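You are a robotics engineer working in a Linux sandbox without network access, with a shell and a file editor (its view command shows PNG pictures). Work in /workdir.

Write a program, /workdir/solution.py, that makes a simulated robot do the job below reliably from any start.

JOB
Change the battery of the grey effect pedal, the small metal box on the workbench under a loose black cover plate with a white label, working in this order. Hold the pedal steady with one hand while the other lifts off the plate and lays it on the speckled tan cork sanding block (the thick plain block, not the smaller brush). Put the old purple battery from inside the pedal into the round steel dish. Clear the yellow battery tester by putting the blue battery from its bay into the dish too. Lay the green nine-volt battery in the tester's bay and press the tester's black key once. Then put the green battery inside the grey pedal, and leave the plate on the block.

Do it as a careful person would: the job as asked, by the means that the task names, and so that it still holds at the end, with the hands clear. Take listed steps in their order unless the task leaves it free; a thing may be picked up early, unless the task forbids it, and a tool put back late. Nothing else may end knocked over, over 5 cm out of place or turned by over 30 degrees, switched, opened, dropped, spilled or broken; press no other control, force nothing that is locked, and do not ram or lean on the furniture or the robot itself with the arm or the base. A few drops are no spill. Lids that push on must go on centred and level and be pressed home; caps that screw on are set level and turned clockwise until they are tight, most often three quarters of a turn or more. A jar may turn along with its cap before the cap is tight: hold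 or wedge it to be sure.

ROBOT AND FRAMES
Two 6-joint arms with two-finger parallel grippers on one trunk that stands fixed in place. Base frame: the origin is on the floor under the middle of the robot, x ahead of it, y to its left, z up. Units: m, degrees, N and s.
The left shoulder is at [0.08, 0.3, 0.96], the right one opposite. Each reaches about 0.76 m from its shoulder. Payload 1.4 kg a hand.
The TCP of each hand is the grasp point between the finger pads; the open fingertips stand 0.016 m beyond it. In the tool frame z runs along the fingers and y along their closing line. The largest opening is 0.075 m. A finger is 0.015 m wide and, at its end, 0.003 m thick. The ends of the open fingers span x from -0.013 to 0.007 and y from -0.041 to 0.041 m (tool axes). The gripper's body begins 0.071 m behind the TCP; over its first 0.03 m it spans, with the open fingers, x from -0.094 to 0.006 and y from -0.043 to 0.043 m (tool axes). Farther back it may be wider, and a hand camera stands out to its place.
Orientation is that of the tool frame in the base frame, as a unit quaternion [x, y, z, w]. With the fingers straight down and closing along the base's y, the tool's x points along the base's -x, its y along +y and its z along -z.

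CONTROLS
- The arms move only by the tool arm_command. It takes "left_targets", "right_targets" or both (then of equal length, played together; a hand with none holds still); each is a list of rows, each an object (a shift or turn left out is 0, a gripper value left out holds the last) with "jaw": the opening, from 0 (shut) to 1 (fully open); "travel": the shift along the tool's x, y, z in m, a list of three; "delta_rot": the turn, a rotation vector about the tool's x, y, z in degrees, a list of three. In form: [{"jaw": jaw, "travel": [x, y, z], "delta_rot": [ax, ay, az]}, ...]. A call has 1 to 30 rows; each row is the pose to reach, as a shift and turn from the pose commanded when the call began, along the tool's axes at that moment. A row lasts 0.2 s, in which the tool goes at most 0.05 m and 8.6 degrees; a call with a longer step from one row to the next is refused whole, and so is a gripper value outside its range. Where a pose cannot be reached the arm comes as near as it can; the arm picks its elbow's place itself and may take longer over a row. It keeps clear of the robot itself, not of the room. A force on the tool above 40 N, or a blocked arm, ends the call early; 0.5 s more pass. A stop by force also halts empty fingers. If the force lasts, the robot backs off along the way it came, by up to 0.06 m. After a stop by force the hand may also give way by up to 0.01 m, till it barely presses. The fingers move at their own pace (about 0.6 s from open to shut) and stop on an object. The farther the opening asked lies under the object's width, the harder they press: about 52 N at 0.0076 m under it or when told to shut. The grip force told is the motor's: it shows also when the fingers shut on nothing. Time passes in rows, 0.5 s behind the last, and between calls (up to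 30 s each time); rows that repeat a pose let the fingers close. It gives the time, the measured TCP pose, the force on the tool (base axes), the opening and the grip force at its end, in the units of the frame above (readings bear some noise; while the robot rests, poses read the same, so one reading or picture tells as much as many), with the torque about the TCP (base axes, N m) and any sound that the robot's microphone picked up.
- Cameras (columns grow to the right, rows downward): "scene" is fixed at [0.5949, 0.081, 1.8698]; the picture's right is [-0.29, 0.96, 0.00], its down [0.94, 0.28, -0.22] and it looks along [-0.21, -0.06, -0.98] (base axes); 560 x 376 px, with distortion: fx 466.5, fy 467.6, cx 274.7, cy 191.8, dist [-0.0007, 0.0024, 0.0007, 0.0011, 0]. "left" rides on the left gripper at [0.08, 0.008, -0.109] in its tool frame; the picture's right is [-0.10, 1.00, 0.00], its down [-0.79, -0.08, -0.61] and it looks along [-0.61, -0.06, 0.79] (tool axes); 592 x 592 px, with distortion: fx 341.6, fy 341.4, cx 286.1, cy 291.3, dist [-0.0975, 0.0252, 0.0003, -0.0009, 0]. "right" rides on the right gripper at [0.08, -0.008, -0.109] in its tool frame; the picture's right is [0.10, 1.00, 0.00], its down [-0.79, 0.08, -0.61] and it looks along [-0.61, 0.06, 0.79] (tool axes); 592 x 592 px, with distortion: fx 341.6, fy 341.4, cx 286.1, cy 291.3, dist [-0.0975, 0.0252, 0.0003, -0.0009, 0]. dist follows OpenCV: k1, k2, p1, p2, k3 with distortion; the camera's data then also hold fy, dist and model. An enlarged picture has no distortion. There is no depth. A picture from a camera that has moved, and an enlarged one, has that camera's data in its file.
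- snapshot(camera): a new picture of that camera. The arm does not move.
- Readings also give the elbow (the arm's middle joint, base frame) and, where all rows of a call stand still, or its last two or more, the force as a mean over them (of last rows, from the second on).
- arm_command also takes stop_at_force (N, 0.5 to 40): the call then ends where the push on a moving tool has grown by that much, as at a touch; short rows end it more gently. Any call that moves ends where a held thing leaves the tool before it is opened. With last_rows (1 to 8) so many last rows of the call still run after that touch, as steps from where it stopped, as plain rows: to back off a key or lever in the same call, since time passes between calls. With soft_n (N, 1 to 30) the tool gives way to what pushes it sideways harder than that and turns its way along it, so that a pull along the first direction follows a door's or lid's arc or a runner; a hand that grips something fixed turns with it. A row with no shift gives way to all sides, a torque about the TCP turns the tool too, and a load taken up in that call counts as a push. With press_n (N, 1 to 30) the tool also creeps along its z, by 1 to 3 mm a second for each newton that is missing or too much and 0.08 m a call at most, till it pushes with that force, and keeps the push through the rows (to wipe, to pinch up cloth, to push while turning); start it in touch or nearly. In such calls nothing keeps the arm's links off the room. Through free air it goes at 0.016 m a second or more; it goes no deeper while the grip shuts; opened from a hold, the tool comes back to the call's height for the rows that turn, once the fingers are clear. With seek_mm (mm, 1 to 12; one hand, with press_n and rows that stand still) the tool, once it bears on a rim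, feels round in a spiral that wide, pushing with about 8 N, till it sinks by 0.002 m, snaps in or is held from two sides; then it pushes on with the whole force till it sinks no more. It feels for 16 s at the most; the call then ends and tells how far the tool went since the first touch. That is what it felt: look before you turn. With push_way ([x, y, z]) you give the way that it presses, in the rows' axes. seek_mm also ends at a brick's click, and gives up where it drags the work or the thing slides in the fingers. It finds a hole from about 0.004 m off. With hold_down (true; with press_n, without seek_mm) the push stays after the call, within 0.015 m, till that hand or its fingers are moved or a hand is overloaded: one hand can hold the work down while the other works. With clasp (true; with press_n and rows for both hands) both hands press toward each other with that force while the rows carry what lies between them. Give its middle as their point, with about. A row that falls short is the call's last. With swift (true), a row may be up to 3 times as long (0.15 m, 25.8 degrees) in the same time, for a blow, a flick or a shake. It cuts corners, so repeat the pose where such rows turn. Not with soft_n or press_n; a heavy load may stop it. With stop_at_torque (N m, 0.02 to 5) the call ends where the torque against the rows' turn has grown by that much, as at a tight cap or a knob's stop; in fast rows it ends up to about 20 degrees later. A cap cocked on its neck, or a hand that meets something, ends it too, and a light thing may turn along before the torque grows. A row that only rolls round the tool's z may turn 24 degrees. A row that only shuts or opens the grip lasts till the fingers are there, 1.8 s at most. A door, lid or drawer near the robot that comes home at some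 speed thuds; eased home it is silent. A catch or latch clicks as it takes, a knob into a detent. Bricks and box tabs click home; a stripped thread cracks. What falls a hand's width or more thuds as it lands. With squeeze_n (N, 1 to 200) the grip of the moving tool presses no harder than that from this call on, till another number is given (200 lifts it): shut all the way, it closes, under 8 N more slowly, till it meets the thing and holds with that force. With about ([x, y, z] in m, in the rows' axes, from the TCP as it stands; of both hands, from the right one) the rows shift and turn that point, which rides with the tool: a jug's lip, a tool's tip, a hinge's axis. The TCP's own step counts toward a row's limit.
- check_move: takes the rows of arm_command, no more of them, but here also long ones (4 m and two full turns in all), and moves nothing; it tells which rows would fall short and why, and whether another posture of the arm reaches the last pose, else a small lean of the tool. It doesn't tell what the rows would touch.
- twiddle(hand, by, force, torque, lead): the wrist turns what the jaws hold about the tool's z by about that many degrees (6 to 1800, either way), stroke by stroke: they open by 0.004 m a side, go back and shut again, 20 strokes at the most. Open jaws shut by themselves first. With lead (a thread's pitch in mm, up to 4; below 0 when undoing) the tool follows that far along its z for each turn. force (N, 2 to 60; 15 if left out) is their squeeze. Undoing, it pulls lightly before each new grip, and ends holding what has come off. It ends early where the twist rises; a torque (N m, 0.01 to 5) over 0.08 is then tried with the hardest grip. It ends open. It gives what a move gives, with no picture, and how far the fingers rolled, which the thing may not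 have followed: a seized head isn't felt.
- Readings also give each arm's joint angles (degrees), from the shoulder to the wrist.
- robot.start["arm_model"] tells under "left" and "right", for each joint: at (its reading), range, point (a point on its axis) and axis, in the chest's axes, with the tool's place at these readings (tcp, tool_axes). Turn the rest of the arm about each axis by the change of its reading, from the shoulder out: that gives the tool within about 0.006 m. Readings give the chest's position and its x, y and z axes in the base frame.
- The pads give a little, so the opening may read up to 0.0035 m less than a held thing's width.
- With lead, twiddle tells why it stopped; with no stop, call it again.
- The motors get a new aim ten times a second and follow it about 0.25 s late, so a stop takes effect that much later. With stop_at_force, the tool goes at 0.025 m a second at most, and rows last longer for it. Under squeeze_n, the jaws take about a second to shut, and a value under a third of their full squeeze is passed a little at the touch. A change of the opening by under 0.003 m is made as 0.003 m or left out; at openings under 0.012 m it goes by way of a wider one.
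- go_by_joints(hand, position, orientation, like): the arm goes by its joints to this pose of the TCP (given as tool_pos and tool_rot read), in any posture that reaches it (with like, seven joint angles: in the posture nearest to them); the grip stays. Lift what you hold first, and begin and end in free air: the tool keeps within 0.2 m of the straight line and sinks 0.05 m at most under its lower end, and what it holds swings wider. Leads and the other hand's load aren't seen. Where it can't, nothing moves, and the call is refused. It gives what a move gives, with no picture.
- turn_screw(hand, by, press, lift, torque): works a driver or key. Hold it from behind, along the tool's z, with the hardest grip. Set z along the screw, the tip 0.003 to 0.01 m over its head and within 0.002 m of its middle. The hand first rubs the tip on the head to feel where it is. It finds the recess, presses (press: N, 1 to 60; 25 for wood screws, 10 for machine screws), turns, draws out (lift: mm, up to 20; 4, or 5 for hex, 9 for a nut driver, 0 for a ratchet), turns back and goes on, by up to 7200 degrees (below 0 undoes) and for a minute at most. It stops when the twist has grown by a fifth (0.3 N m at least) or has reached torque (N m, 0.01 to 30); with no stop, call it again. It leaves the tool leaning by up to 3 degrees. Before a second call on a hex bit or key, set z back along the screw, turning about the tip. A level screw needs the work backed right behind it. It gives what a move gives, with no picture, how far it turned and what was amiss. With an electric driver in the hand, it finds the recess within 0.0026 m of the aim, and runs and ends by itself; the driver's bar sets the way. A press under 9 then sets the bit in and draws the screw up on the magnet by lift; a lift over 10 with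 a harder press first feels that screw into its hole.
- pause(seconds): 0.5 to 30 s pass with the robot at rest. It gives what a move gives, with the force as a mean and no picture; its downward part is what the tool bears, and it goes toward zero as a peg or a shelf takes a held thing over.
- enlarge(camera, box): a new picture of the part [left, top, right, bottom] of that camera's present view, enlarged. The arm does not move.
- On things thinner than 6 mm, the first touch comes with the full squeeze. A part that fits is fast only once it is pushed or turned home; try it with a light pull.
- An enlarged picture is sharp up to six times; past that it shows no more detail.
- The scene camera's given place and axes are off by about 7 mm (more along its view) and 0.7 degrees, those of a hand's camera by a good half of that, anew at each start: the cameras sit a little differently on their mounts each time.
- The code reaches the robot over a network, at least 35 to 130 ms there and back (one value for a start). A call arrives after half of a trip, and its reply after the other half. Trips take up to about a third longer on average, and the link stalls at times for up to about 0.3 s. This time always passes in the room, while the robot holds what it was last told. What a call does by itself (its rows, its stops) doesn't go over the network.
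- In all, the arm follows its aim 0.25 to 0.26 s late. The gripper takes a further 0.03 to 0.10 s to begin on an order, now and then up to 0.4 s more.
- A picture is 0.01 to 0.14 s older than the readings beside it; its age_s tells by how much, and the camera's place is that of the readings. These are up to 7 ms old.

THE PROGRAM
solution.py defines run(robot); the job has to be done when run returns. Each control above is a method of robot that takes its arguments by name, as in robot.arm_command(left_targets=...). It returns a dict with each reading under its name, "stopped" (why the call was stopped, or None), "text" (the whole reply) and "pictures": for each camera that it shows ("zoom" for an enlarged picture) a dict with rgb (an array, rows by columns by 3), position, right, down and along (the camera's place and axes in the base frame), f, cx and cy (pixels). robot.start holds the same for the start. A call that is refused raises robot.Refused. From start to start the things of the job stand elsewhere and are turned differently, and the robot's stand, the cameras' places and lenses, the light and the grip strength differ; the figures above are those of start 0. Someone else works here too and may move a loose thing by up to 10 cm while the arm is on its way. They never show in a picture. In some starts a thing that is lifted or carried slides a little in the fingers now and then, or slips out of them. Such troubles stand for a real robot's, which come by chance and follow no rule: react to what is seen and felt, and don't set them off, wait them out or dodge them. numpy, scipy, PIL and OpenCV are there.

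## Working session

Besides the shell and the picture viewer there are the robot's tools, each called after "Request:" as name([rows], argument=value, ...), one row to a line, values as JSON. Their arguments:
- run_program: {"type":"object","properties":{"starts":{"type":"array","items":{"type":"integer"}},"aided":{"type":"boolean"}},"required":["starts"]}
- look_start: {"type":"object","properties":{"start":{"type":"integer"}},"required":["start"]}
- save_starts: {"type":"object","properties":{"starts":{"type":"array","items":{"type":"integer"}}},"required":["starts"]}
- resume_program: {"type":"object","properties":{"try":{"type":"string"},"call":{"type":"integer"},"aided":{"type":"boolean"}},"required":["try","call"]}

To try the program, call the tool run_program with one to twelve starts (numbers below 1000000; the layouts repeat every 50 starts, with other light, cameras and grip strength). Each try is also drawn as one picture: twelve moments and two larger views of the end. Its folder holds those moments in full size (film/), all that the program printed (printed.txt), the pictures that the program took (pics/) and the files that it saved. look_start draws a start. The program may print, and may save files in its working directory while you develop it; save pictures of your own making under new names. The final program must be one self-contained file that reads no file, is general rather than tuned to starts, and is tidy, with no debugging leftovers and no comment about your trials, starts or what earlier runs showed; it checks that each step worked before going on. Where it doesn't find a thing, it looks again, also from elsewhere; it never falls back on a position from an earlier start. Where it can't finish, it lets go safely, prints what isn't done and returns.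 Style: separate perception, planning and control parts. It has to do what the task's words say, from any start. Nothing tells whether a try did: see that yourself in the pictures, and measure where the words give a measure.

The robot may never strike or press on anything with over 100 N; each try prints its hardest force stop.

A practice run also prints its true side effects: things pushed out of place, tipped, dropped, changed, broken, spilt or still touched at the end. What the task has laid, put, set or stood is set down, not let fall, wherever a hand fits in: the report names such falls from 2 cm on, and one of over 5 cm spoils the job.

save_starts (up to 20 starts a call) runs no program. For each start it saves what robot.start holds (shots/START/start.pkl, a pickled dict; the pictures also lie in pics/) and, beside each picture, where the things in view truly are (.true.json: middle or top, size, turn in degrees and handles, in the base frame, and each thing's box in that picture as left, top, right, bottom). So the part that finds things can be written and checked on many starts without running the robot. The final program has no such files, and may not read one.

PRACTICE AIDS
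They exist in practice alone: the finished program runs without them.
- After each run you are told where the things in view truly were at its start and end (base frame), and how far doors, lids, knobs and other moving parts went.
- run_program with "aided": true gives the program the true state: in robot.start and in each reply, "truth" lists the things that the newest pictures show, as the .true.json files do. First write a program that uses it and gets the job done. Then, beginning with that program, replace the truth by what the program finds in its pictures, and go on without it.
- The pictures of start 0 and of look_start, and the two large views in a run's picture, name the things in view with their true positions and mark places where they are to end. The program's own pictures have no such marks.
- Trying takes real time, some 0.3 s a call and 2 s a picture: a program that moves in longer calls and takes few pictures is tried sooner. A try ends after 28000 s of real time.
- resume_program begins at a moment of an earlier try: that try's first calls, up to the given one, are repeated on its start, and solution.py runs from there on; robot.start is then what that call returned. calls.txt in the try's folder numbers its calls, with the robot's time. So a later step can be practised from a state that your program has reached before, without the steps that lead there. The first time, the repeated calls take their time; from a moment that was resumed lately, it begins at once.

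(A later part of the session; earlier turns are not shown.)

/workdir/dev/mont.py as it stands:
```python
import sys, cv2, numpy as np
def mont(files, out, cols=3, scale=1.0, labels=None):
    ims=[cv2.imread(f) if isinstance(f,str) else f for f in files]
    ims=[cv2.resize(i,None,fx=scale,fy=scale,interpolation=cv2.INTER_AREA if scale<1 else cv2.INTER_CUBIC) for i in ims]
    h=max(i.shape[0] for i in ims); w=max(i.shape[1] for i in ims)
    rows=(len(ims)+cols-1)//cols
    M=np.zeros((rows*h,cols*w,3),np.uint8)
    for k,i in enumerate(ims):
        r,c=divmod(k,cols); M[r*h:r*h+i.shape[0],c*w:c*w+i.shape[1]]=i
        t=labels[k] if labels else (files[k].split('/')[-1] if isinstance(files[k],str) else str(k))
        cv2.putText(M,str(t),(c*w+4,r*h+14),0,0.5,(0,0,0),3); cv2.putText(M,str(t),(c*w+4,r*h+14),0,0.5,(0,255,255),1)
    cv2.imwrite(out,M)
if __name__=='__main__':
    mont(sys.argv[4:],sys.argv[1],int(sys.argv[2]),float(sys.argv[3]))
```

View /workdir/view/a.png

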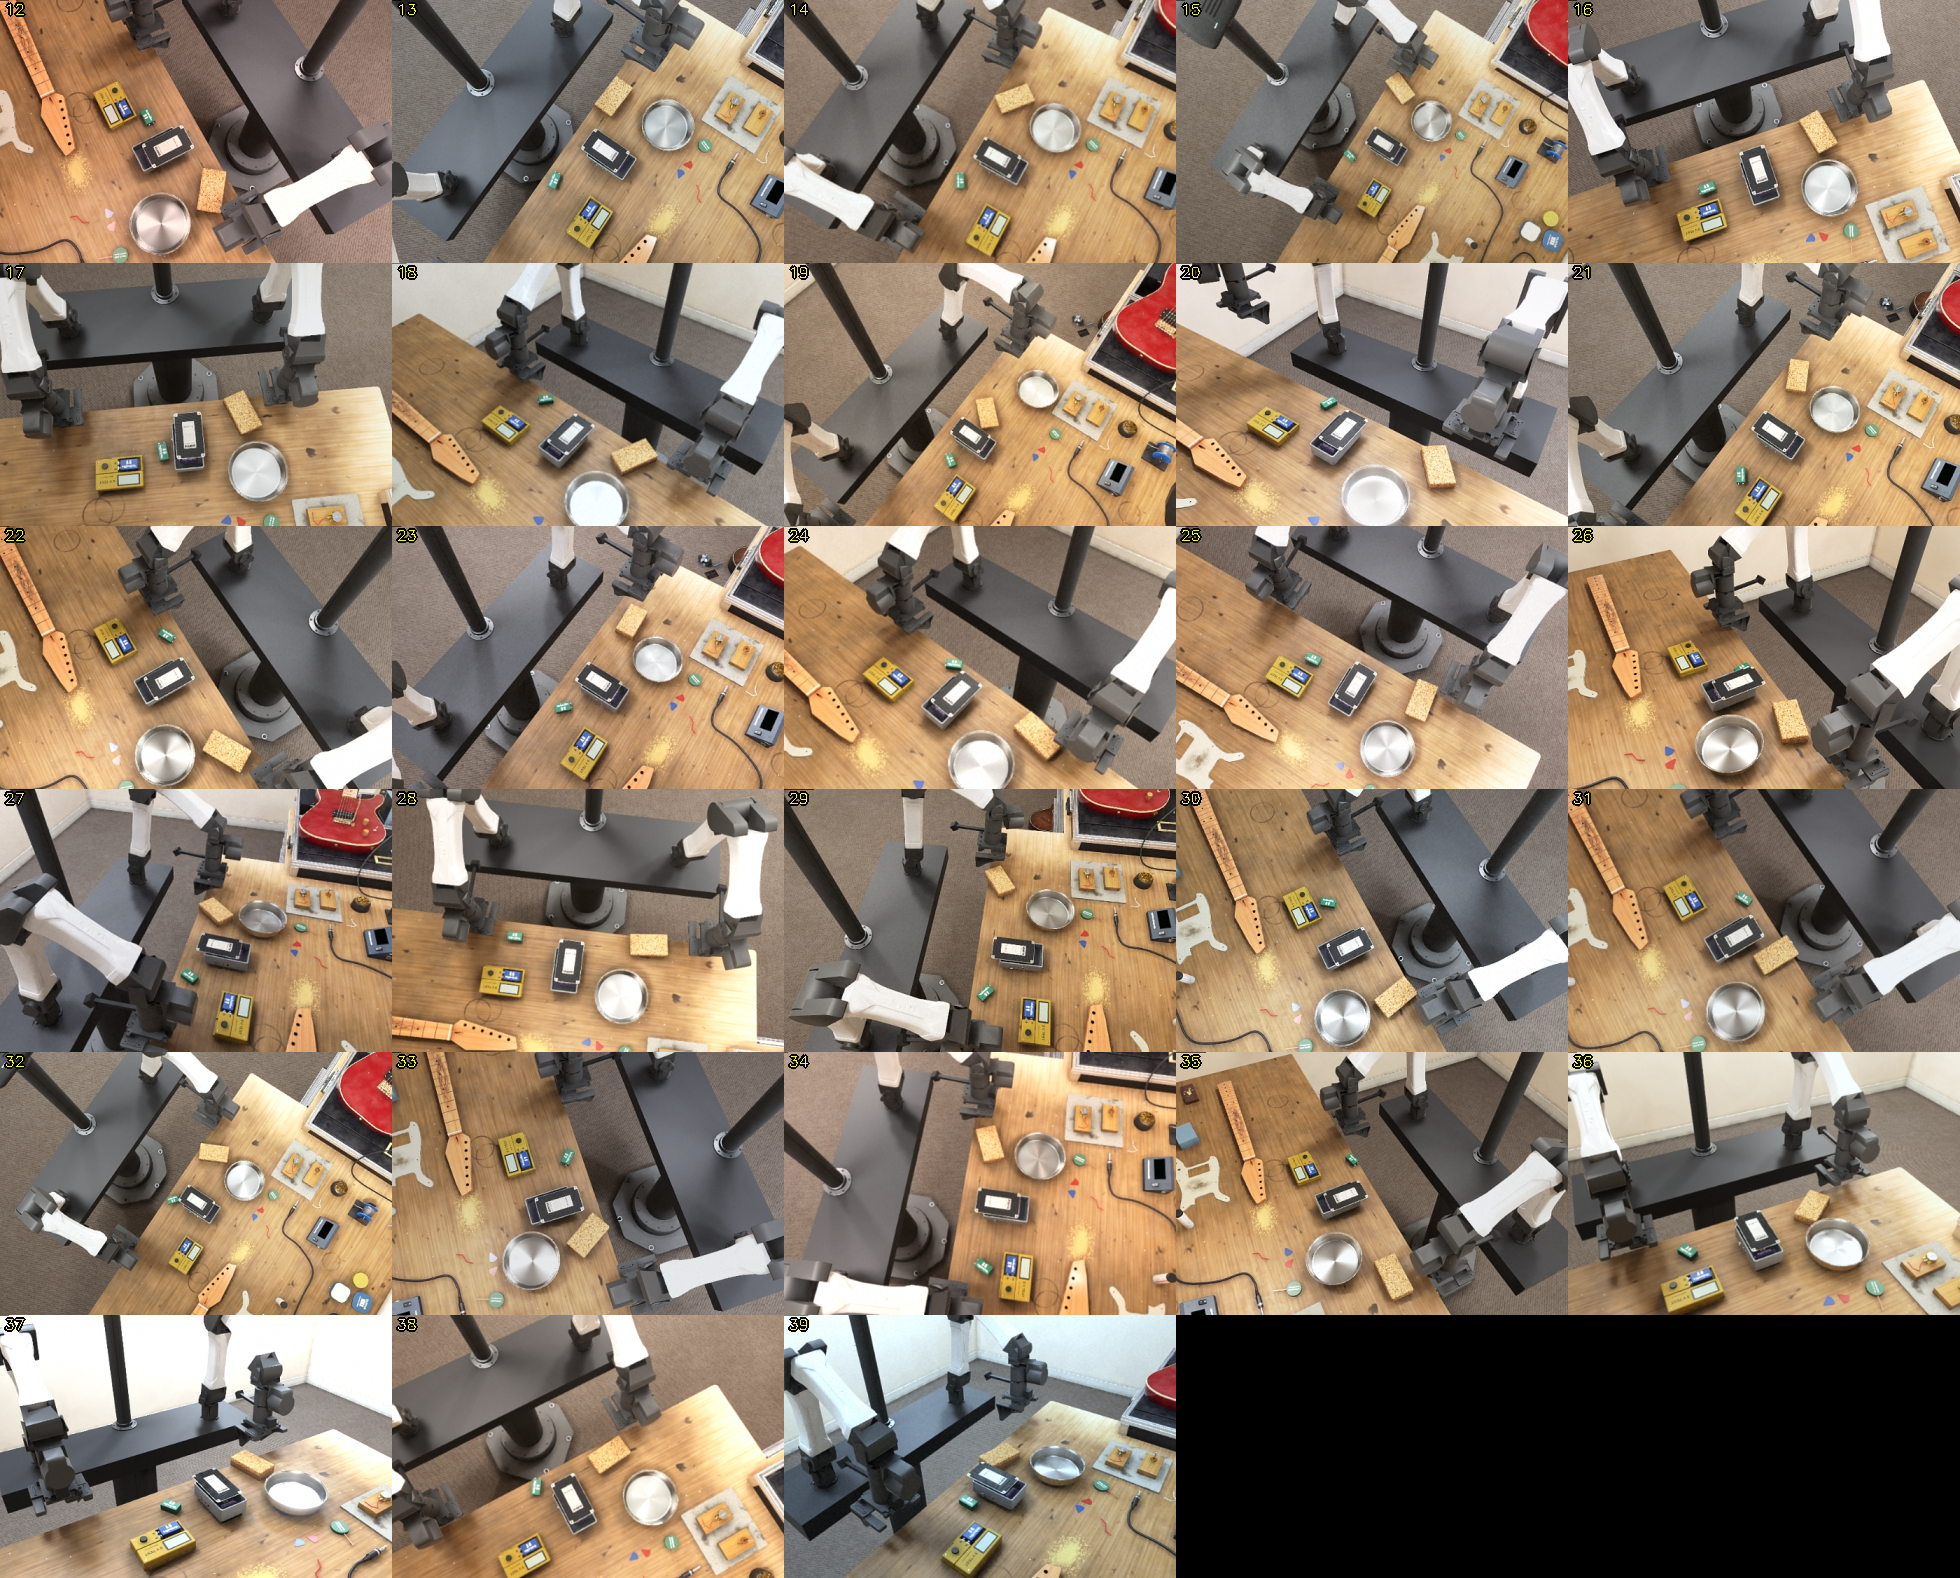

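```bash
cd /workdir; cat > solution.py <<'E'
import numpy as np, cv2, pickle
from scipy.spatial.transform import Rotation as Rot
def proj(p,P):
    d=np.array(P)-p['position']; z=d@p['along']
    return p['cx']+p['f']*(d@p['right'])/z, p['cy']+p['f']*(d@p['down'])/z
def run(robot):
    s=robot.start
    T={t['name']:t for t in s['truth']} if isinstance(s['truth'],list) else s['truth']
    print(type(s['truth']), list(T)[:20])
    sc=s['pictures']['scene']
    for n in ['grey effect pedal','battery tester','steel parts dish']:
        u,v=proj(sc,T[n]['centre'])
        r=robot.enlarge(camera='scene',box=[int(u-48),int(v-48),int(u+48),int(v+48)])
        print(r['text']); print({k:(v.shape if k=='rgb' else v) for k,v in r['pictures']['zoom'].items()})
    print([m for m in dir(robot) if not m.startswith('_')])
    r=robot.arm_command(left_targets=[{'travel':[0,0,-0.04*i]} for i in range(1,5)],right_targets=[{'travel':[0,0,-0.04*i]} for i in range(1,5)])
    print(r['text'], r.keys(), r['pictures'].keys())
    r=robot.arm_command(right_targets=[{'travel':[-0.25*i/10,0.33*i/10,0.0]} for i in range(1,11)])
    print(r['text'])
    r=robot.snapshot(camera='right')
    print(r['text'])
    r=robot.enlarge(camera='right',box=[148,100,444,396])
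    print({k:(v.shape if k=='rgb' else v) for k,v in r['pictures']['zoom'].items()})
    r=robot.arm_command(right_targets=[{'travel':[0,-0.18*i/10,0.04*i/10]} for i in range(1,11)])
    print(r['text'])
    r=robot.snapshot(camera='right')
    print(r['truth'])
    r=robot.check_move(right_targets=[{'travel':[-0.5,0,0]}])
    print(r)
E
```

```text
(no output)
```

Request:
run_program(starts=[0], aided=true)

```text
start 0: the program ran to its end; ended at 5 s after 10 calls; force stops 0; side effects: none; picture: runs/003_start0/film.png
truly, at the start (base frame, m): grey effect pedal middle [0.52, 0.03, 0.904], turned 0.0 degrees; pedal base plate middle [0.495, 0.036, 0.929], turned 0.0 degrees; sanding block middle [0.441, 0.136, 0.895], turned -158.0 degrees; old nine-volt battery middle [0.548, 0.029, 0.904], turned -90.0 degrees; steel parts dish middle [0.6, 0.2, 0.901], turned -90.0 degrees; blue nine-volt battery middle [0.552, -0.125, 0.902], turned -90.0 degrees; green nine-volt battery middle [0.449, -0.07, 0.888], turned 104.0 degrees; tester bay top [0.552, -0.123, 0.894], turned -90.0 degrees; battery test key middle [0.552, -0.185, 0.909], slid to -0.0 (shut 0.0, open 0.002); battery tester middle [0.57, -0.15, 0.893], turned -90.0 degrees; grey pedal jack middle [0.496, -0.009, 0.902], turned to 0.0 degrees (shut 0.0, open 8.0); top bench drawer middle [0.585, -0.57, 0.76], slid to 0.0 (shut 0.0, open 0.36); pot holding block middle [0.725, 0.355, 0.895], turned -90.0 degrees; volume pot middle [0.725, 0.37, 0.903], turned -90.0 degrees; desoldering wick middle [0.741, 0.214, 0.884], turned -20.0 degrees; red plectrum middle [0.714, 0.145, 0.881], turned -60.0 degrees
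truly, at the end (base frame, m): grey effect pedal middle [0.52, 0.03, 0.904], turned 0.0 degrees; pedal base plate middle [0.495, 0.036, 0.929], turned 0.0 degrees; sanding block middle [0.441, 0.136, 0.895], turned -158.0 degrees; old nine-volt battery middle [0.548, 0.029, 0.904], turned -90.0 degrees; steel parts dish middle [0.6, 0.2, 0.901], turned -90.0 degrees; blue nine-volt battery middle [0.552, -0.125, 0.902], turned -90.0 degrees; green nine-volt battery middle [0.449, -0.07, 0.888], turned 104.0 degrees; tester bay top [0.552, -0.123, 0.894], turned -90.0 degrees; battery test key middle [0.552, -0.185, 0.909], slid to -0.0 (shut 0.0, open 0.002); top bench drawer middle [0.585, -0.57, 0.76], slid to 0.0 (shut 0.0, open 0.36); battery tester middle [0.57, -0.15, 0.893], turned -90.0 degrees; spare guitar neck middle [0.728, -0.409, 0.89], turned -90.0 degrees; volume pot middle [0.725, 0.37, 0.903], turned -90.0 degrees; pot holding block middle [0.725, 0.355, 0.895], turned -90.0 degrees
truly, parts that move: battery test key slides from 0 (shut) to 2 (open) mm: -0 at the start, -0 to -0 on the way, -0 at the end; grey pedal jack turns from 0 (shut) to 8 (open) degrees: 0 at the start, 0 to 0 on the way, 0 at the end; top bench drawer slides from 0 (shut) to 360 (open) mm: 0 at the start, 0 to 0 on the way, 0 at the end
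 [0.886, 0.904]}]
{'stopped': None, 'text': 'right hand would fall short: row 1 (row 1: joint 4 at its end (1 is at the shoulder); short by 0.421 m and 0.0 degrees; no clear posture reaches the last pose from here)', 'right hand would fall short': 'row 1 (row 1: joint 4 at its end (1 is at the shoulder); short by 0.421 m and 0.0 degrees; no clear posture reaches the last pose from here)', 'truth': [{'name': 'grey effect pedal', 'centre': [0.52, 0.03, 0.904], 'size': [0.122, 0.074, 0.048], 'yaw': 0.0, 'tilt': 0, 'foot_top_z': [0.88, 0.928]}, {'name': 'pedal base plate', 'centre': [0.495, 0.036, 0.929], 'size': [0.12, 0.072, 0.003], 'yaw': 0.0, 'tilt': 0, 'foot_top_z': [0.928, 0.931]}, {'name': 'sanding block', 'centre': [0.441, 0.136, 0.895], 'size': [0.11, 0.062, 0.03], 'yaw': -158.0, 'tilt': 0, 'foot_top_z': [0.88, 0.91]}, {'name': 'old nine-volt battery', 'centre': [0.548, 0.029, 0.904], 'size': [0.048, 0.026, 0.017], 'yaw': -90.0, 'tilt': 0, 'foot_top_z': [0.896, 0.913]}, {'name': 'steel parts dish', 'centre': [0.6, 0.2, 0.901], 'size': [0.15, 0.146, 0.042], 'yaw': -90.0, 'tilt': 0, 'foot_top_z': [0.88, 0.922]}, {'name': 'blue nine-volt battery', 'centre': [0.552, -0.125, 0.902], 'size': [0.048, 0.026, 0.017], 'yaw': -90.0, 'tilt': 0, 'foot_top_z': [0.894, 0.911]}, {'name': 'green nine-volt battery', 'centre': [0.449, -0.07, 0.888], 'size': [0.048, 0.026, 0.017], 'yaw': 104.0, 'tilt': 0, 'foot_top_z': [0.88, 0.897]}, {'name': 'tester bay', 'top': [0.552, -0.123, 0.894], 'size': [0.056, 0.034], 'yaw': -90.0}, {'name': 'battery test key', 'centre': [0.552, -0.185, 0.909], 'handles': [[0.552, -0.185, 0.911]], 'moves': 'slides', 'axis': [0.0, 0.0, -1.0], 'now': -0.0, 'shut_open': [0.0, 0.002]}, {'name': 'top bench drawer', 'centre': [0.585, -0.57, 0.76], 'handles': [[0.4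, -0.58, 0.837]], 'moves': 'slides', 'axis': [-1.0, 0.0, 0.0], 'now': 0.0, 'shut_open': [0.0, 0.36]}, {'name': 'battery tester', 'centre': [0.57, -0.15, 0.893], 'size': [0.12, 0.08, 0.026], 'yaw': -90.0, 'tilt': 0, 'foot_top_z': [0.88, 0.906]}, {'name': 'spare guitar neck', 'centre': [0.728, -0.409, 0.89], 'size': [0.66, 0.077, 0.026], 'yaw': -90.0, 'tilt': 0, 'foot_top_z': [0.875, 0.906]}, {'name': 'volume pot', 'centre': [0.725, 0.37, 0.903], 'size': [0.034, 0.025, 0.026], 'yaw': -90.0, 'tilt': 0, 'foot_top_z': [0.89, 0.916]}, {'name': 'pot holding block', 'centre': [0.725, 0.355, 0.895], 'size': [0.09, 0.05, 0.018], 'yaw': -90.0, 'tilt': 0, 'foot_top_z': [0.886, 0.904]}], 'pictures': {}}
```

```bash
cd /workdir; ls runs/003_start0 runs/003_start0/*/; cat runs/003_start0/calls.txt; cut -c1-300 runs/003_start0/printed.txt | head -90
```

```text
runs/003_start0:
calls.txt
film
film.png
pics
printed.txt
solution.py

runs/003_start0/film/:
00_0s.png
01_0s.png
02_0s.png
03_5s.png
04_5s.png
05_5s.png
06_5s.png
07_5s.png
08_5s.png
09_5s.png
10_5s.png
11_5s.png

runs/003_start0/pics/:
000_left.json
000_left.png
000_right.json
000_right.png
000_scene.json
000_scene.png
001_zoom.json
001_zoom.png
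002_zoom.json
002_zoom.png
003_zoom.json
003_zoom.png
006_right.json
006_right.png
007_zoom.json
007_zoom.png
010_right.json
010_right.png
1 0.1 s enlarge
2 0.1 s enlarge
3 0.2 s enlarge
4 1.6 s arm_command
5 2.5 s arm_command
6 2.6 s snapshot
7 2.6 s enlarge
8 5.2 s arm_command
9 5.3 s snapshot
10 5.3 s check_move
<class 'list'> ['grey effect pedal', 'pedal base plate', 'sanding block', 'old nine-volt battery', 'steel parts dish', 'blue nine-volt battery', 'green nine-volt battery', 'tester bay', 'battery test key', 'battery tester', 'grey pedal jack', 'top bench drawer', 'pot holding block', 'volume pot', 'd
3.92 times; it has an f, cx and cy of its own
{'position': array([0.5949, 0.081 , 1.8698]), 'right': array([-0.2868,  0.958 ,  0.    ]), 'down': array([ 0.9356,  0.2801, -0.2151]), 'along': array([-0.2061, -0.0617, -0.9766]), 'f': 1827.9, 'cx': 333.8, 'cy': -43.7, 'age_s': 0.098, 'rgb': (375, 560, 3)}
3.92 times; it has an f, cx and cy of its own
{'position': array([0.5949, 0.081 , 1.8698]), 'right': array([-0.2868,  0.958 ,  0.    ]), 'down': array([ 0.9356,  0.2801, -0.2151]), 'along': array([-0.2061, -0.0617, -0.9766]), 'f': 1827.9, 'cx': 682.6, 'cy': -39.9, 'age_s': 0.115, 'rgb': (375, 560, 3)}
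3.92 times; it has an f, cx and cy of its own
{'position': array([0.5949, 0.081 , 1.8698]), 'right': array([-0.2868,  0.958 ,  0.    ]), 'down': array([ 0.9356,  0.2801, -0.2151]), 'along': array([-0.2061, -0.0617, -0.9766]), 'f': 1829.4, 'cx': 63.3, 'cy': -290.1, 'age_s': 0.098, 'rgb': (375, 560, 3)}
['Refused', 'start']
clock: 1.6
left_tool_pos: [0.3044, 0.3, 1.0342]
left_tool_rot: [0.006, 1.0, 0.004, 0.004]
left_contact_force: [-4.3, 0.2, -3.1]
left_wrist_torque: [-0.02, -0.01, -0.02]
left_gripper_width: 0.075
left_gripper_force: 0.0
left_joint angles: [0.4, 4.3, 0.0, 87.7, 87.6, 90.5, -0.3]
left_elbow: [0.1, 0.2998, 1.223]
left hand out of reach, approached as far as the arm can: row 4 (row 4: joint 4 at its end (1 is at the shoulder); short by 0.01 m and 0.0 degrees)
right_tool_pos: [0.3037, -0.2988, 1.0326]
right_tool_rot: [-0.004, 1.0, 0.004, 0.0]
right_contact_force: [-5.7, 0.6, -5.5]
right_wrist_torque: [-0.01, -0.08, -0.07]
right_gripper_width: 0.075
right_gripper_force: 0.0
right_joint angles: [0.1, 4.4, 0.0, 88.0, 87.5, 89.6, -0.4]
right_elbow: [0.0999, -0.3, 1.2231]
right hand out of reach, approached as far as the arm can: row 4 (row 4: joint 4 at its end (1 is at the shoulder); short by 0.011 m and 0.0 degrees)
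left joints allow a turn about the tool's z of: [120.0, -120.0]
right joints allow a turn about the tool's z of: [120.0, -120.0]
chest position: [0.0, 0.0001, 0.96]
chest axes: [[1.0, 0.0, 0.0], [0.0, 1.0, 0.0], [0.0, 0.0, 1.0]] dict_keys(['stopped', 'text', 'clock', 'left_tool_pos', 'left_tool_rot', 'left_contact_force', 'left_wrist_torque', 'left_gripper_width', 'left_gripper_force', 'left_joint angles', 'left_elbow', 'left hand out of reach, approached as fa
clock: 2.5
left_tool_pos: [0.3045, 0.3001, 1.0343]
left_tool_rot: [0.006, 1.0, 0.004, 0.004]
left_contact_force: [-2.8, 0.2, -2.3]
left_wrist_torque: [0.01, -0.03, -0.03]
left_gripper_width: 0.075
left_gripper_force: 0.0
left_joint angles: [0.4, 4.3, 0.0, 87.7, 87.6, 90.5, -0.3]
left_elbow: [0.1, 0.2998, 1.223]
right_tool_pos: [0.3274, -0.2675, 1.0322]
right_tool_rot: [-0.005, 1.0, 0.004, 0.004]
right_contact_force: [-1.8, -1.7, -1.1]
right_wrist_torque: [-0.02, 0.03, 0.06]
right_gripper_width: 0.075
right_gripper_force: 0.0
right_joint angles: [5.8, 9.6, 0.0, 82.1, 87.7, 89.5, 5.2]
right_elbow: [0.124, -0.2932, 1.2201]
right hand out of reach, approached as far as the arm can: row 2 (row 2: joint 4 at its end (1 is at the shoulder); short by 0.042 m and 0.0 degrees)
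right joints allow a turn about the tool's z of: [120.0, -130.0]
chest position: [0.0, 0.0001, 0.96]
chest axes: [[1.0, 0.0, 0.0], [0.0, 1.0, 0.0], [0.0, 0.0, 1.0]]
taken
{'position': array([ 0.2471, -0.2766,  1.1412]), 'right': array([-0.1074,  0.9941,  0.0071]), 'down': array([0.7798, 0.0798, 0.6209]), 'along': array([ 0.6167,  0.0722, -0.7839]), 'f': 651.1, 'cx': 274.9, 'cy': 385.0, 'age_s': 0.105, 'rgb': (592, 592, 3)}
clock: 5.2
left_tool_pos: [0.3046, 0.3, 1.0343]
left_tool_rot: [0.006, 1.0, 0.004, 0.004]
left_contact_force: [-2.2, 0.1, -3.1]
left_wrist_torque: [-0.02, -0.02, 0.01]
left_gripper_width: 0.075
left_gripper_force: 0.1
left_joint angles: [0.4, 4.3, 0.0, 87.6, 87.6, 90.5, -0.3]
left_elbow: [0.1, 0.2998, 1.223]
right_tool_pos: [0.3279, -0.4446, 0.9927]
right_tool_rot: [-0.004, 1.0, 0.002, 0.001]
right_contact_force: [-3.8, 2.6, -2.5]
right_wrist_torque: [-0.04, 0.07, -0.05]
right_gripper_width: 0.075
right_gripper_force: 0.1
right_joint angles: [-24.9, 15.9, 0.0, 83.6, 80.6, 89.8, -25.4]
right_elbow: [0.1439, -0.339, 1.2141]
right joints allow a turn about the tool's z of: [150.0, -90.0]
chest position: [0.0, 0.0001, 0.96]
chest axes: [[1.0, 0.0, 0.0], [0.0, 1.0, 0.0], [0.0, 0.0, 1.0]]
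[{'name': 'grey effect pedal', 'centre': [0.52, 0.03, 0.904], 'size': [0.122, 0.074, 0.048], 'yaw': 0.0, 'tilt': 0, 'foot_top_z': [0.88, 0.928]}, {'name': 'pedal base plate', 'centre': [0.495, 0.036, 0.929], 'size': [0.12, 0.072, 0.003], 'yaw': 0.0, 'tilt': 0, 'foot_top_z': [0.928, 0.931]}, {'name':
{'stopped': None, 'text': 'right hand would fall short: row 1 (row 1: joint 4 at its end (1 is at the shoulder); short by 0.421 m and 0.0 degrees; no clear posture reaches the last pose from here)', 'right hand would fall short': 'row 1 (row 1: joint 4 at its end (1 is at the shoulder); short by 0.4
```

```bash
cd /workdir; python3 dev/mont.py view/a.png 2 1.5 runs/003_start0/pics/00[123]_zoom.png
```

```text
(no output)
```

View /workdir/view/a.png

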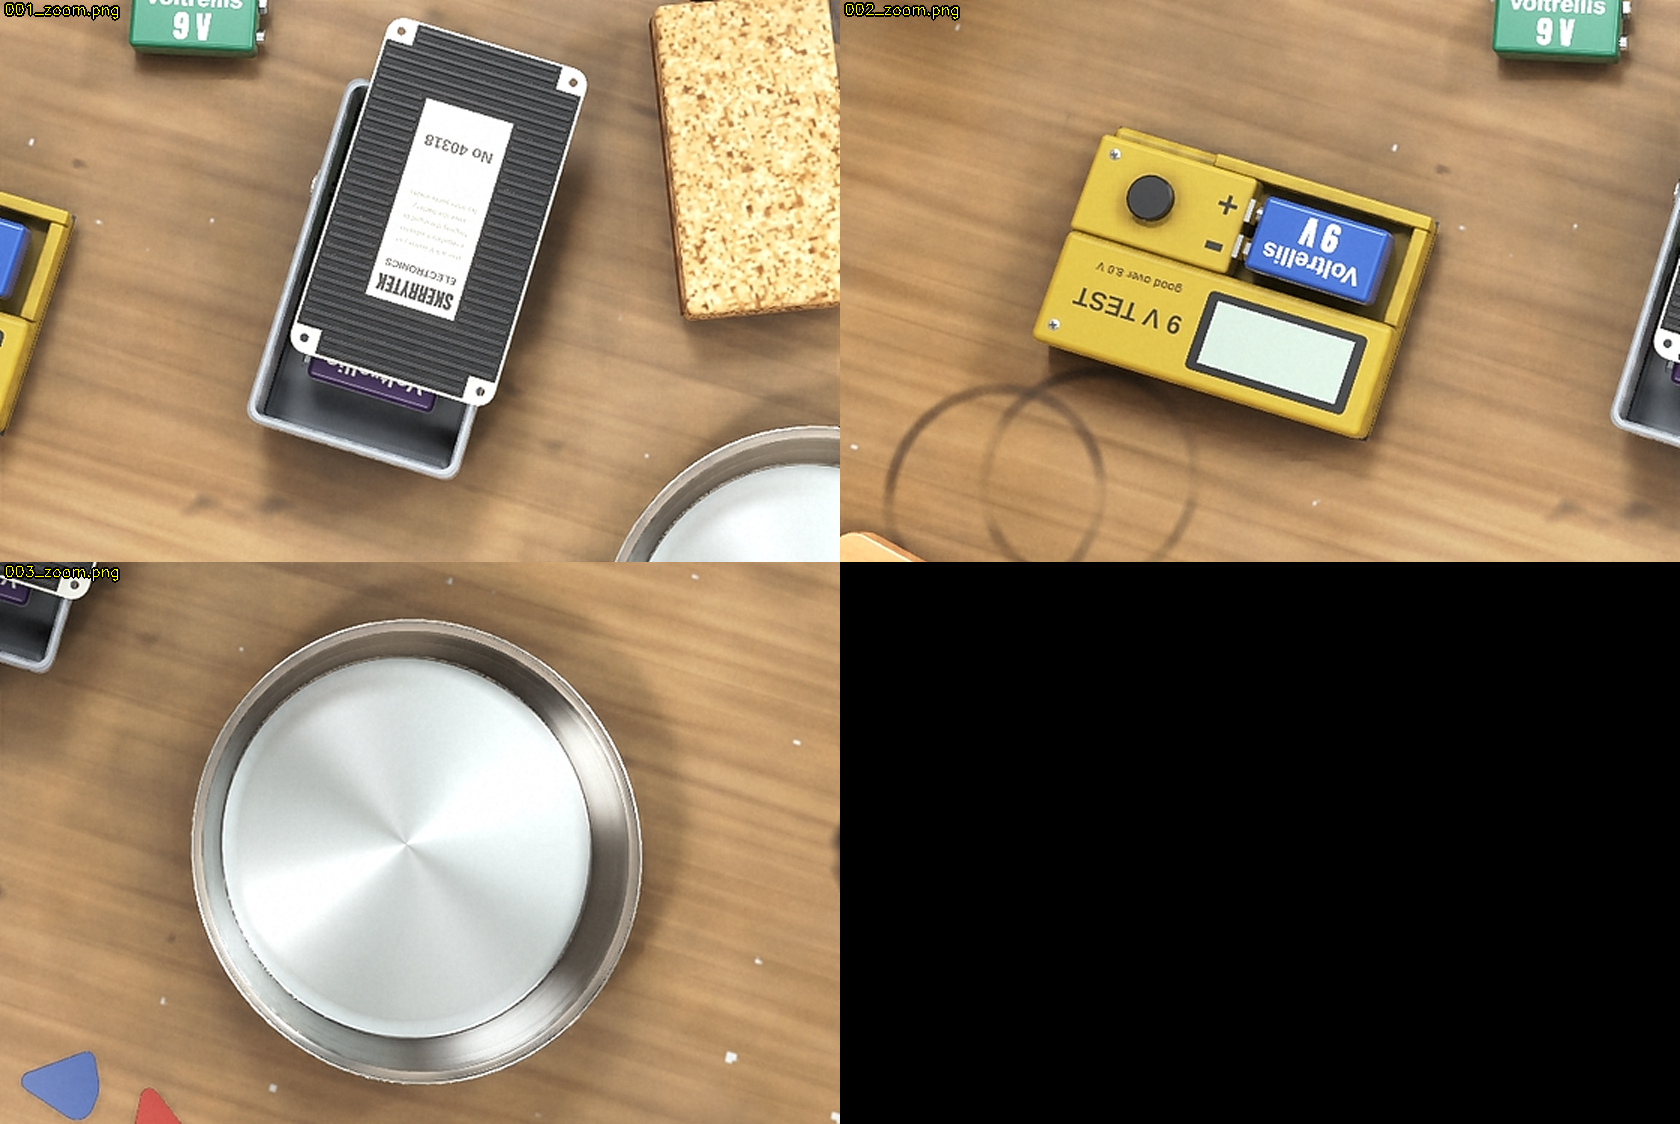

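View /workdir/runs/003_start0/film.png

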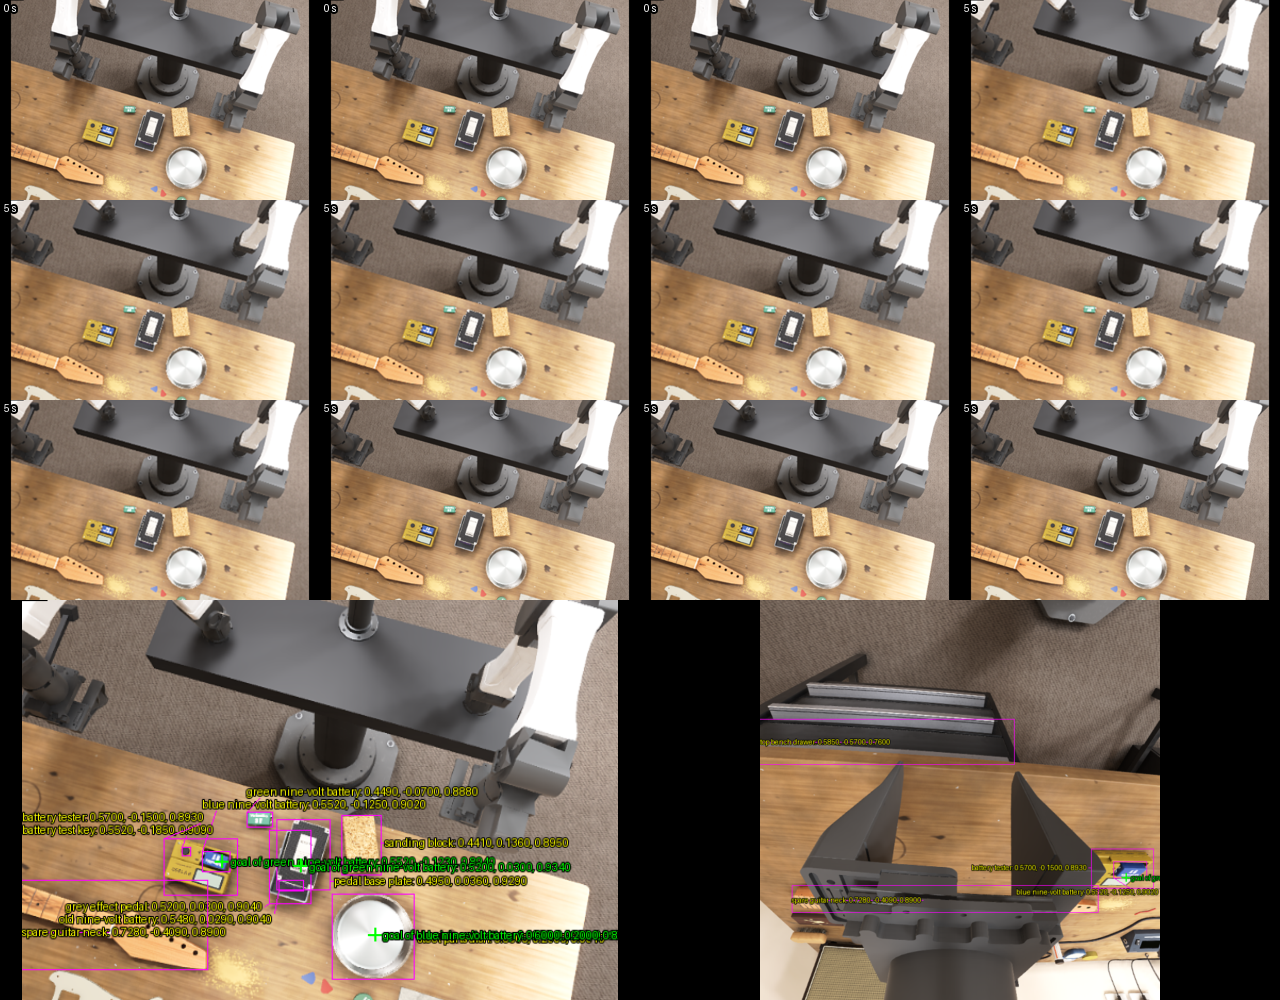

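```bash
cd /workdir; cat > dev/kin.py <<'E'
import numpy as np, pickle
from scipy.spatial.transform import Rotation as Rot
class Kin:
    def __init__(s,m,chest):
        s.idx=[i for i,a in enumerate(m['axis']) if np.linalg.norm(a)>.5]
        s.at=np.array(m['at'])[s.idx]; s.rng=np.array(m['range'])[s.idx]
        s.pt=np.array(m['point'])[s.idx]+chest; s.ax=np.array(m['axis'])[s.idx]; s.ax/=np.linalg.norm(s.ax,axis=1)[:,None]
        s.p0=np.array(m['tcp'])+chest; s.R0=Rot.from_matrix(np.array(m['tool_axes']).T).as_matrix()
    def fk(s,q):
        R=np.eye(3); t=np.zeros(3); pts=[]; axs=[]
        for i in range(6):
            pts.append(R@s.pt[i]+t); axs.append(R@s.ax[i])
            Ri=Rot.from_rotvec(s.ax[i]*np.radians(q[i]-s.at[i])).as_matrix()
            t=t+R@(s.pt[i]-Ri@s.pt[i]); R=R@Ri
        return R@s.p0+t,R@s.R0,np.array(pts),np.array(axs)
    def ik(s,p,R,q=None,it=60):
        q=s.at.copy() if q is None else np.array(q,float)
        for _ in range(it):
            P,M,pts,axs=s.fk(q)
            e=np.r_[p-P,0.2*Rot.from_matrix(R@M.T).as_rotvec()]
            if np.linalg.norm(e)<1e-5: break
            J=np.vstack([np.cross(axs,P-pts).T,0.2*axs.T])
            d=np.linalg.solve(J.T@J+1e-5*np.eye(6),J.T@e)
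            d*=min(1,0.4/np.abs(d).max())
            q=q+np.degrees(d)
        return q,np.linalg.norm(e),np.minimum(q-s.rng[:,0],s.rng[:,1]-q).min()
def load(i=0):
    s=pickle.load(open(f'/workdir/shots/{i}/start.pkl','rb'))
    return {h:Kin(s['arm_model'][h],np.array(s['chest position'])) for h in ('left','right')}
DOWN=np.diag([-1.,1,-1])
def ori(yaw,pitch=0,roll=0):
    return Rot.from_euler('z',yaw,degrees=True).as_matrix()@Rot.from_euler('y',-pitch,degrees=True).as_matrix()@Rot.from_euler('x',roll,degrees=True).as_matrix()@DOWN
E
python3 -c "
import sys; sys.path.insert(0,'dev')
from kin import *
K=load()['right']
for pitch in (-15,0,10,20,30,45):
  print('pitch',pitch, end=': ')
  for r in (0.2,0.25,0.3,0.35,0.4,0.45,0.5,0.55,0.6,0.65,0.7):
    zs=[z for z in np.arange(0.86,1.3,0.01) if (lambda a:a[1]<1e-3 and a[2]>0)(K.ik(np.array([0.06+r,-0.3,z]),ori(0,pitch)))]
    print(f'{r}:{max(zs):.2f}' if zs else f'{r}:--',end=' ')
  print()
"

```

```text
pitch -15: 0.2:0.98 0.25:0.97 0.3:0.95 0.35:0.91 0.4:-- 0.45:-- 0.5:-- 0.55:-- 0.6:-- 0.65:-- 0.7:-- 
pitch 0: 0.2:1.03 0.25:1.03 0.3:1.02 0.35:1.00 0.4:0.96 0.45:0.90 0.5:-- 0.55:-- 0.6:-- 0.65:-- 0.7:-- 
pitch 10: 0.2:1.06 0.25:1.07 0.3:1.06 0.35:1.05 0.4:1.02 0.45:0.98 0.5:0.90 0.55:-- 0.6:-- 0.65:-- 0.7:-- 
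pitch 20: 0.2:1.10 0.25:1.11 0.3:1.11 0.35:1.10 0.4:1.08 0.45:1.04 0.5:0.99 0.55:0.88 0.6:-- 0.65:-- 0.7:-- 
pitch 30: 0.2:1.14 0.25:1.15 0.3:1.16 0.35:1.15 0.4:1.13 0.45:1.10 0.5:1.06 0.55:0.98 0.6:0.87 0.65:-- 0.7:-- 
pitch 45: 0.2:1.21 0.25:1.22 0.3:1.23 0.35:1.22 0.4:1.21 0.45:1.18 0.5:1.14 0.55:1.09 0.6:1.02 0.65:0.92 0.7:-- 
```

```bash
cd /workdir; df -h . | tail -1; cat > dev/base.py <<'E'
import numpy as np, cv2, pickle, math
from scipy.spatial.transform import Rotation as Rot
DOWN=np.diag([-1.,1,-1])
def ori(yaw,pitch=0,roll=0):
    return Rot.from_euler('z',yaw,degrees=True).as_matrix()@Rot.from_euler('y',-pitch,degrees=True).as_matrix()@Rot.from_euler('x',roll,degrees=True).as_matrix()@DOWN
class Log:
    def __init__(s,robot):
        s.r=robot; s.start=robot.start; s.Refused=robot.Refused; s.log=[('start',{},s.strip(robot.start))]; s.last=dict(robot.start)
    def strip(s,r):
        r=dict(r); r['pictures']={c:{k:(cv2.imencode('.jpg',v[:,:,::-1],[1,97,cv2.IMWRITE_JPEG_SAMPLING_FACTOR,cv2.IMWRITE_JPEG_SAMPLING_FACTOR_444])[1] if k=='rgb' else v) for k,v in p.items()} for c,p in r.get('pictures',{}).items()}
        return r
    def __getattr__(s,n):
        def f(**k):
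            r=getattr(s.r,n)(**k); s.log.append((n,k,s.strip(r))); s.last.update(r); return r
        return f
    def save(s): pickle.dump(s.log,open('log.pkl','wb'))
def pose(r,h): return np.array(r.last[h+'_tool_pos']),Rot.from_quat(r.last[h+'_tool_rot']).as_matrix()
def go(r,h,p,R=None,jaw=None,step=0.03,**kw):
    p0,R0=pose(r,h); R=R0 if R is None else R
    d=R0.T@(np.array(p)-p0); w=Rot.from_matrix(R0.T@R).as_rotvec(degrees=True)
    n=min(30,max(1,math.ceil(np.linalg.norm(d)/step),math.ceil(np.linalg.norm(w)/7)))
    rows=[{'travel':list(d*i/n),'delta_rot':list(w*i/n)} for i in range(1,n+1)]
    if jaw is not None: rows[0]['jaw']=jaw
    x=r.arm_command(**{h+'_targets':rows},**kw)
    p1,R1=pose(r,h)
    print(h,np.round(p,3),'err mm',np.round((p1-p)*1e3,1),'deg',np.round(Rot.from_matrix(R1@R.T).as_rotvec(degrees=True),1),'F',x[h+'_contact_force'],'w',x[h+'_gripper_width'],x['stopped'],[l for l in x['text'].split('\n') if 'reach' in l or 'short' in l or 'sound' in l], list(x['pictures']))
    return x
E
cat > dev/e1.py <<'E'
def run(robot):
    r=Log(robot)
    try:
        for h,s in (('left',1),('right',-1)):
            go(r,h,[0.30,0.3*s,1.01],ori(0,0))
            for j in (0.5,0.0,1.0):
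                go(r,h,[0.30,0.3*s,1.01],ori(0,0),jaw=j); r.pause(seconds=0.6); r.snapshot(camera=h)
        h='left'
        for p,o in [([0.42,0.15,1.03],(-20,25)),([0.50,0.036,1.02],(0,35)),([0.55,0.03,0.99],(0,38)),([0.50,0.036,0.97],(0,25)),([0.45,0.036,0.97],(0,15)),([0.45,0.036,0.97],(-40,20)),([0.45,0.036,0.97],(40,30)),([0.54,0.1,1.0],(-30,35)),([0.58,0.2,0.99],(0,30)),([0.4,0.3,1.03],(0,20))]:
            go(r,h,p,ori(*o)); go(r,h,p,ori(*o)); r.snapshot(camera=h)
        h='right'
        for p,o in [([0.42,-0.15,1.03],(20,25)),([0.57,-0.15,1.0],(0,35)),([0.552,-0.125,0.95],(0,25)),([0.552,-0.185,0.95],(30,20)),([0.552,-0.125,0.96],(90,30)),([0.45,-0.07,0.95],(14,10)),([0.54,0.0,0.99],(50,42)),([0.5,0.03,1.0],(20,40)),([0.4,-0.3,1.03],(0,20))]:
            go(r,h,p,ori(*o)); go(r,h,p,ori(*o)); r.snapshot(camera=h)
    finally: r.save()
E
cat dev/base.py dev/e1.py > solution.py
```

```text
/dev/vda        252G  1.6G   80G   2% /
```

Request:
run_program(starts=[0])

```text
start 0: the program ran to its end; ended at 68 s after 77 calls; force stops 0; side effects: none; picture: runs/004_start0/film.png
truly, at the start (base frame, m): grey effect pedal middle [0.52, 0.03, 0.904], turned 0.0 degrees; pedal base plate middle [0.495, 0.036, 0.929], turned 0.0 degrees; sanding block middle [0.441, 0.136, 0.895], turned -158.0 degrees; old nine-volt battery middle [0.548, 0.029, 0.904], turned -90.0 degrees; steel parts dish middle [0.6, 0.2, 0.901], turned -90.0 degrees; blue nine-volt battery middle [0.552, -0.125, 0.902], turned -90.0 degrees; green nine-volt battery middle [0.449, -0.07, 0.888], turned 104.0 degrees; tester bay top [0.552, -0.123, 0.894], turned -90.0 degrees; battery test key middle [0.552, -0.185, 0.909], slid to -0.0 (shut 0.0, open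 0.002); battery tester middle [0.57, -0.15, 0.893], turned -90.0 degrees; grey pedal jack middle [0.496, -0.009, 0.902], turned to 0.0 degrees (shut 0.0, open 8.0); top bench drawer middle [0.585, -0.57, 0.76], slid to 0.0 (shut 0.0, open 0.36); pot holding block middle [0.725, 0.355, 0.895], turned -90.0 degrees; volume pot middle [0.725, 0.37, 0.903], turned -90.0 degrees; desoldering wick middle [0.741, 0.214, 0.884], turned -20.0 degrees; red plectrum middle [0.714, 0.145, 0.881], turned -60.0 degrees
truly, at the end (base frame, m): grey effect pedal middle [0.52, 0.03, 0.904], turned 0.0 degrees; pedal base plate middle [0.495, 0.036, 0.929], turned 0.0 degrees; sanding block middle [0.441, 0.136, 0.895], turned -158.0 degrees; old nine-volt battery middle [0.548, 0.029, 0.904], turned -90.0 degrees; steel parts dish middle [0.6, 0.2, 0.901], turned -90.0 degrees; blue nine-volt battery middle [0.552, -0.125, 0.902], turned -90.0 degrees; green nine-volt battery middle [0.449, -0.07, 0.888], turned 104.0 degrees; tester bay top [0.552, -0.123, 0.894], turned -90.0 degrees; battery test key middle [0.552, -0.185, 0.909], slid to -0.0 (shut 0.0, open 0.002); battery tester middle [0.57, -0.15, 0.893], turned -90.0 degrees; grey pedal jack middle [0.496, -0.009, 0.902], turned to 0.0 degrees (shut 0.0, open 8.0); red hookup wire middle [0.725, 0.338, 0.908], turned -90.0 degrees; volume pot middle [0.725, 0.37, 0.903], turned -90.0 degrees; pot holding block middle [0.725, 0.355, 0.895], turned -90.0 degrees; desoldering wick middle [0.741, 0.214, 0.884], turned -20.0 degrees; red plectrum middle [0.714, 0.145, 0.881], turned -60.0 degrees
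truly, parts that move: battery test key slides from 0 (shut) to 2 (open) mm: -0 at the start, -0 to -0 on the way, -0 at the end; grey pedal jack turns from 0 (shut) to 8 (open) degrees: 0 at the start, 0 to 0 on the way, 0 at the end; top bench drawer slides from 0 (shut) to 360 (open) mm: 0 at the start, 0 to 0 on the way, 0 at the end
]
left [0.4  0.3  1.03] err mm [ 4.2 -0.8 -1.5] deg [0.2 0.2 0.7] F [6.2, -0.2, 3.7] w 0.075 None [] []
left [0.4  0.3  1.03] err mm [-0.2  0.6 -0.1] deg [-0.1  0.1  0.1] F [6.4, -0.9, 3.5] w 0.075 None [] []
right [ 0.42 -0.15  1.03] err mm [-2.1 -0.8  4.5] deg [ 0.7 -0.1 -0. ] F [2.3, -0.4, 2.0] w 0.075 None [] []
right [ 0.42 -0.15  1.03] err mm [ 0.5 -0.5  1. ] deg [ 0.2 -0.1  0.1] F [-2.2, -1.6, -0.8] w 0.075 None [] []
right [ 0.57 -0.15  1.  ] err mm [-2.6  2.9  0. ] deg [-0.6 -0.2  0.8] F [-7.3, -2.4, -4.4] w 0.075 None [] []
right [ 0.57 -0.15  1.  ] err mm [ 2.4 -0.2  0.8] deg [ 0.  -0.4 -0.1] F [1.3, 2.3, 0.9] w 0.075 None [] []
right [ 0.552 -0.125  0.95 ] err mm [ 3.1 -2.6  2.1] deg [-0.1 -0.3 -0.5] F [-11.7, -4.7, -4.3] w 0.075 None [] []
right [ 0.552 -0.125  0.95 ] err mm [ 0.4 -0.7 -3.2] deg [-0.1  0.4 -0.1] F [-4.6, -1.6, -2.1] w 0.075 None [] []
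right [ 0.552 -0.185  0.95 ] err mm [-2.4  3.4  0.3] deg [-0.1 -0.2  0.1] F [2.9, 1.5, 0.5] w 0.075 None [] []
right [ 0.552 -0.185  0.95 ] err mm [1.1 0.8 1.6] deg [ 0.2 -0.1 -0.1] F [-5.3, -0.9, -0.9] w 0.075 None [] []
right [ 0.552 -0.125  0.96 ] err mm [  1.2 -20.6   0.9] deg [ -2.2   0.6 -17.5] F [-3.4, -1.2, 0.5] w 0.075 None ['right hand out of reach, approached as far as the arm can: row 7 (row 7: joint 4 at its end (1 is at the shoulder); short by 0.004 m and 4.0 degrees)'] []
right [ 0.552 -0.125  0.96 ] err mm [ -6.1 -19.8 -21.2] deg [ -3.2   3.7 -14.7] F [5.1, 1.2, -1.6] w 0.075 None ['right hand out of reach, approached as far as the arm can: row 1 (row 1: joint 4 at its end (1 is at the shoulder); short by 0.004 m and 3.0 degrees)'] []
right [ 0.45 -0.07  0.95] err mm [ 2.3  2.2 12.1] deg [ 1.3 -2.6  1. ] F [3.5, 1.4, 1.1] w 0.075 None [] []
right [ 0.45 -0.07  0.95] err mm [-1.1  0.4  1. ] deg [-0.1  0.1 -0.1] F [-6.0, -3.8, -1.6] w 0.075 None [] []
right [0.54 0.   0.99] err mm [-1.1  0.9 -7.4] deg [-0.9  0.9 -0.7] F [6.9, 4.3, 1.3] w 0.075 None [] []
right [0.54 0.   0.99] err mm [ 1.7  0.9 -4.1] deg [ 0.   0.1 -0. ] F [2.6, 1.8, 0.3] w 0.075 None [] []
right [0.5  0.03 1.  ] err mm [ 1.  -2.7  0.2] deg [ 0.3 -0.4  0.7] F [-0.3, -1.4, -3.1] w 0.075 None [] []
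right [0.5  0.03 1.  ] err mm [-0.1 -1.  11.9] deg [ 0.7 -0.6 -0. ] F [-3.9, -4.1, -2.5] w 0.075 None [] []
right [ 0.4  -0.3   1.03] err mm [ 0.   2.3 -5.4] deg [-0.4  0.5 -0.3] F [3.3, 0.6, 0.6] w 0.075 None [] []
right [ 0.4  -0.3   1.03] err mm [-1.8  1.5 -1.9] deg [-0.4  0.3  0.1] F [0.0, 0.8, -0.9] w 0.075 None [] []
```

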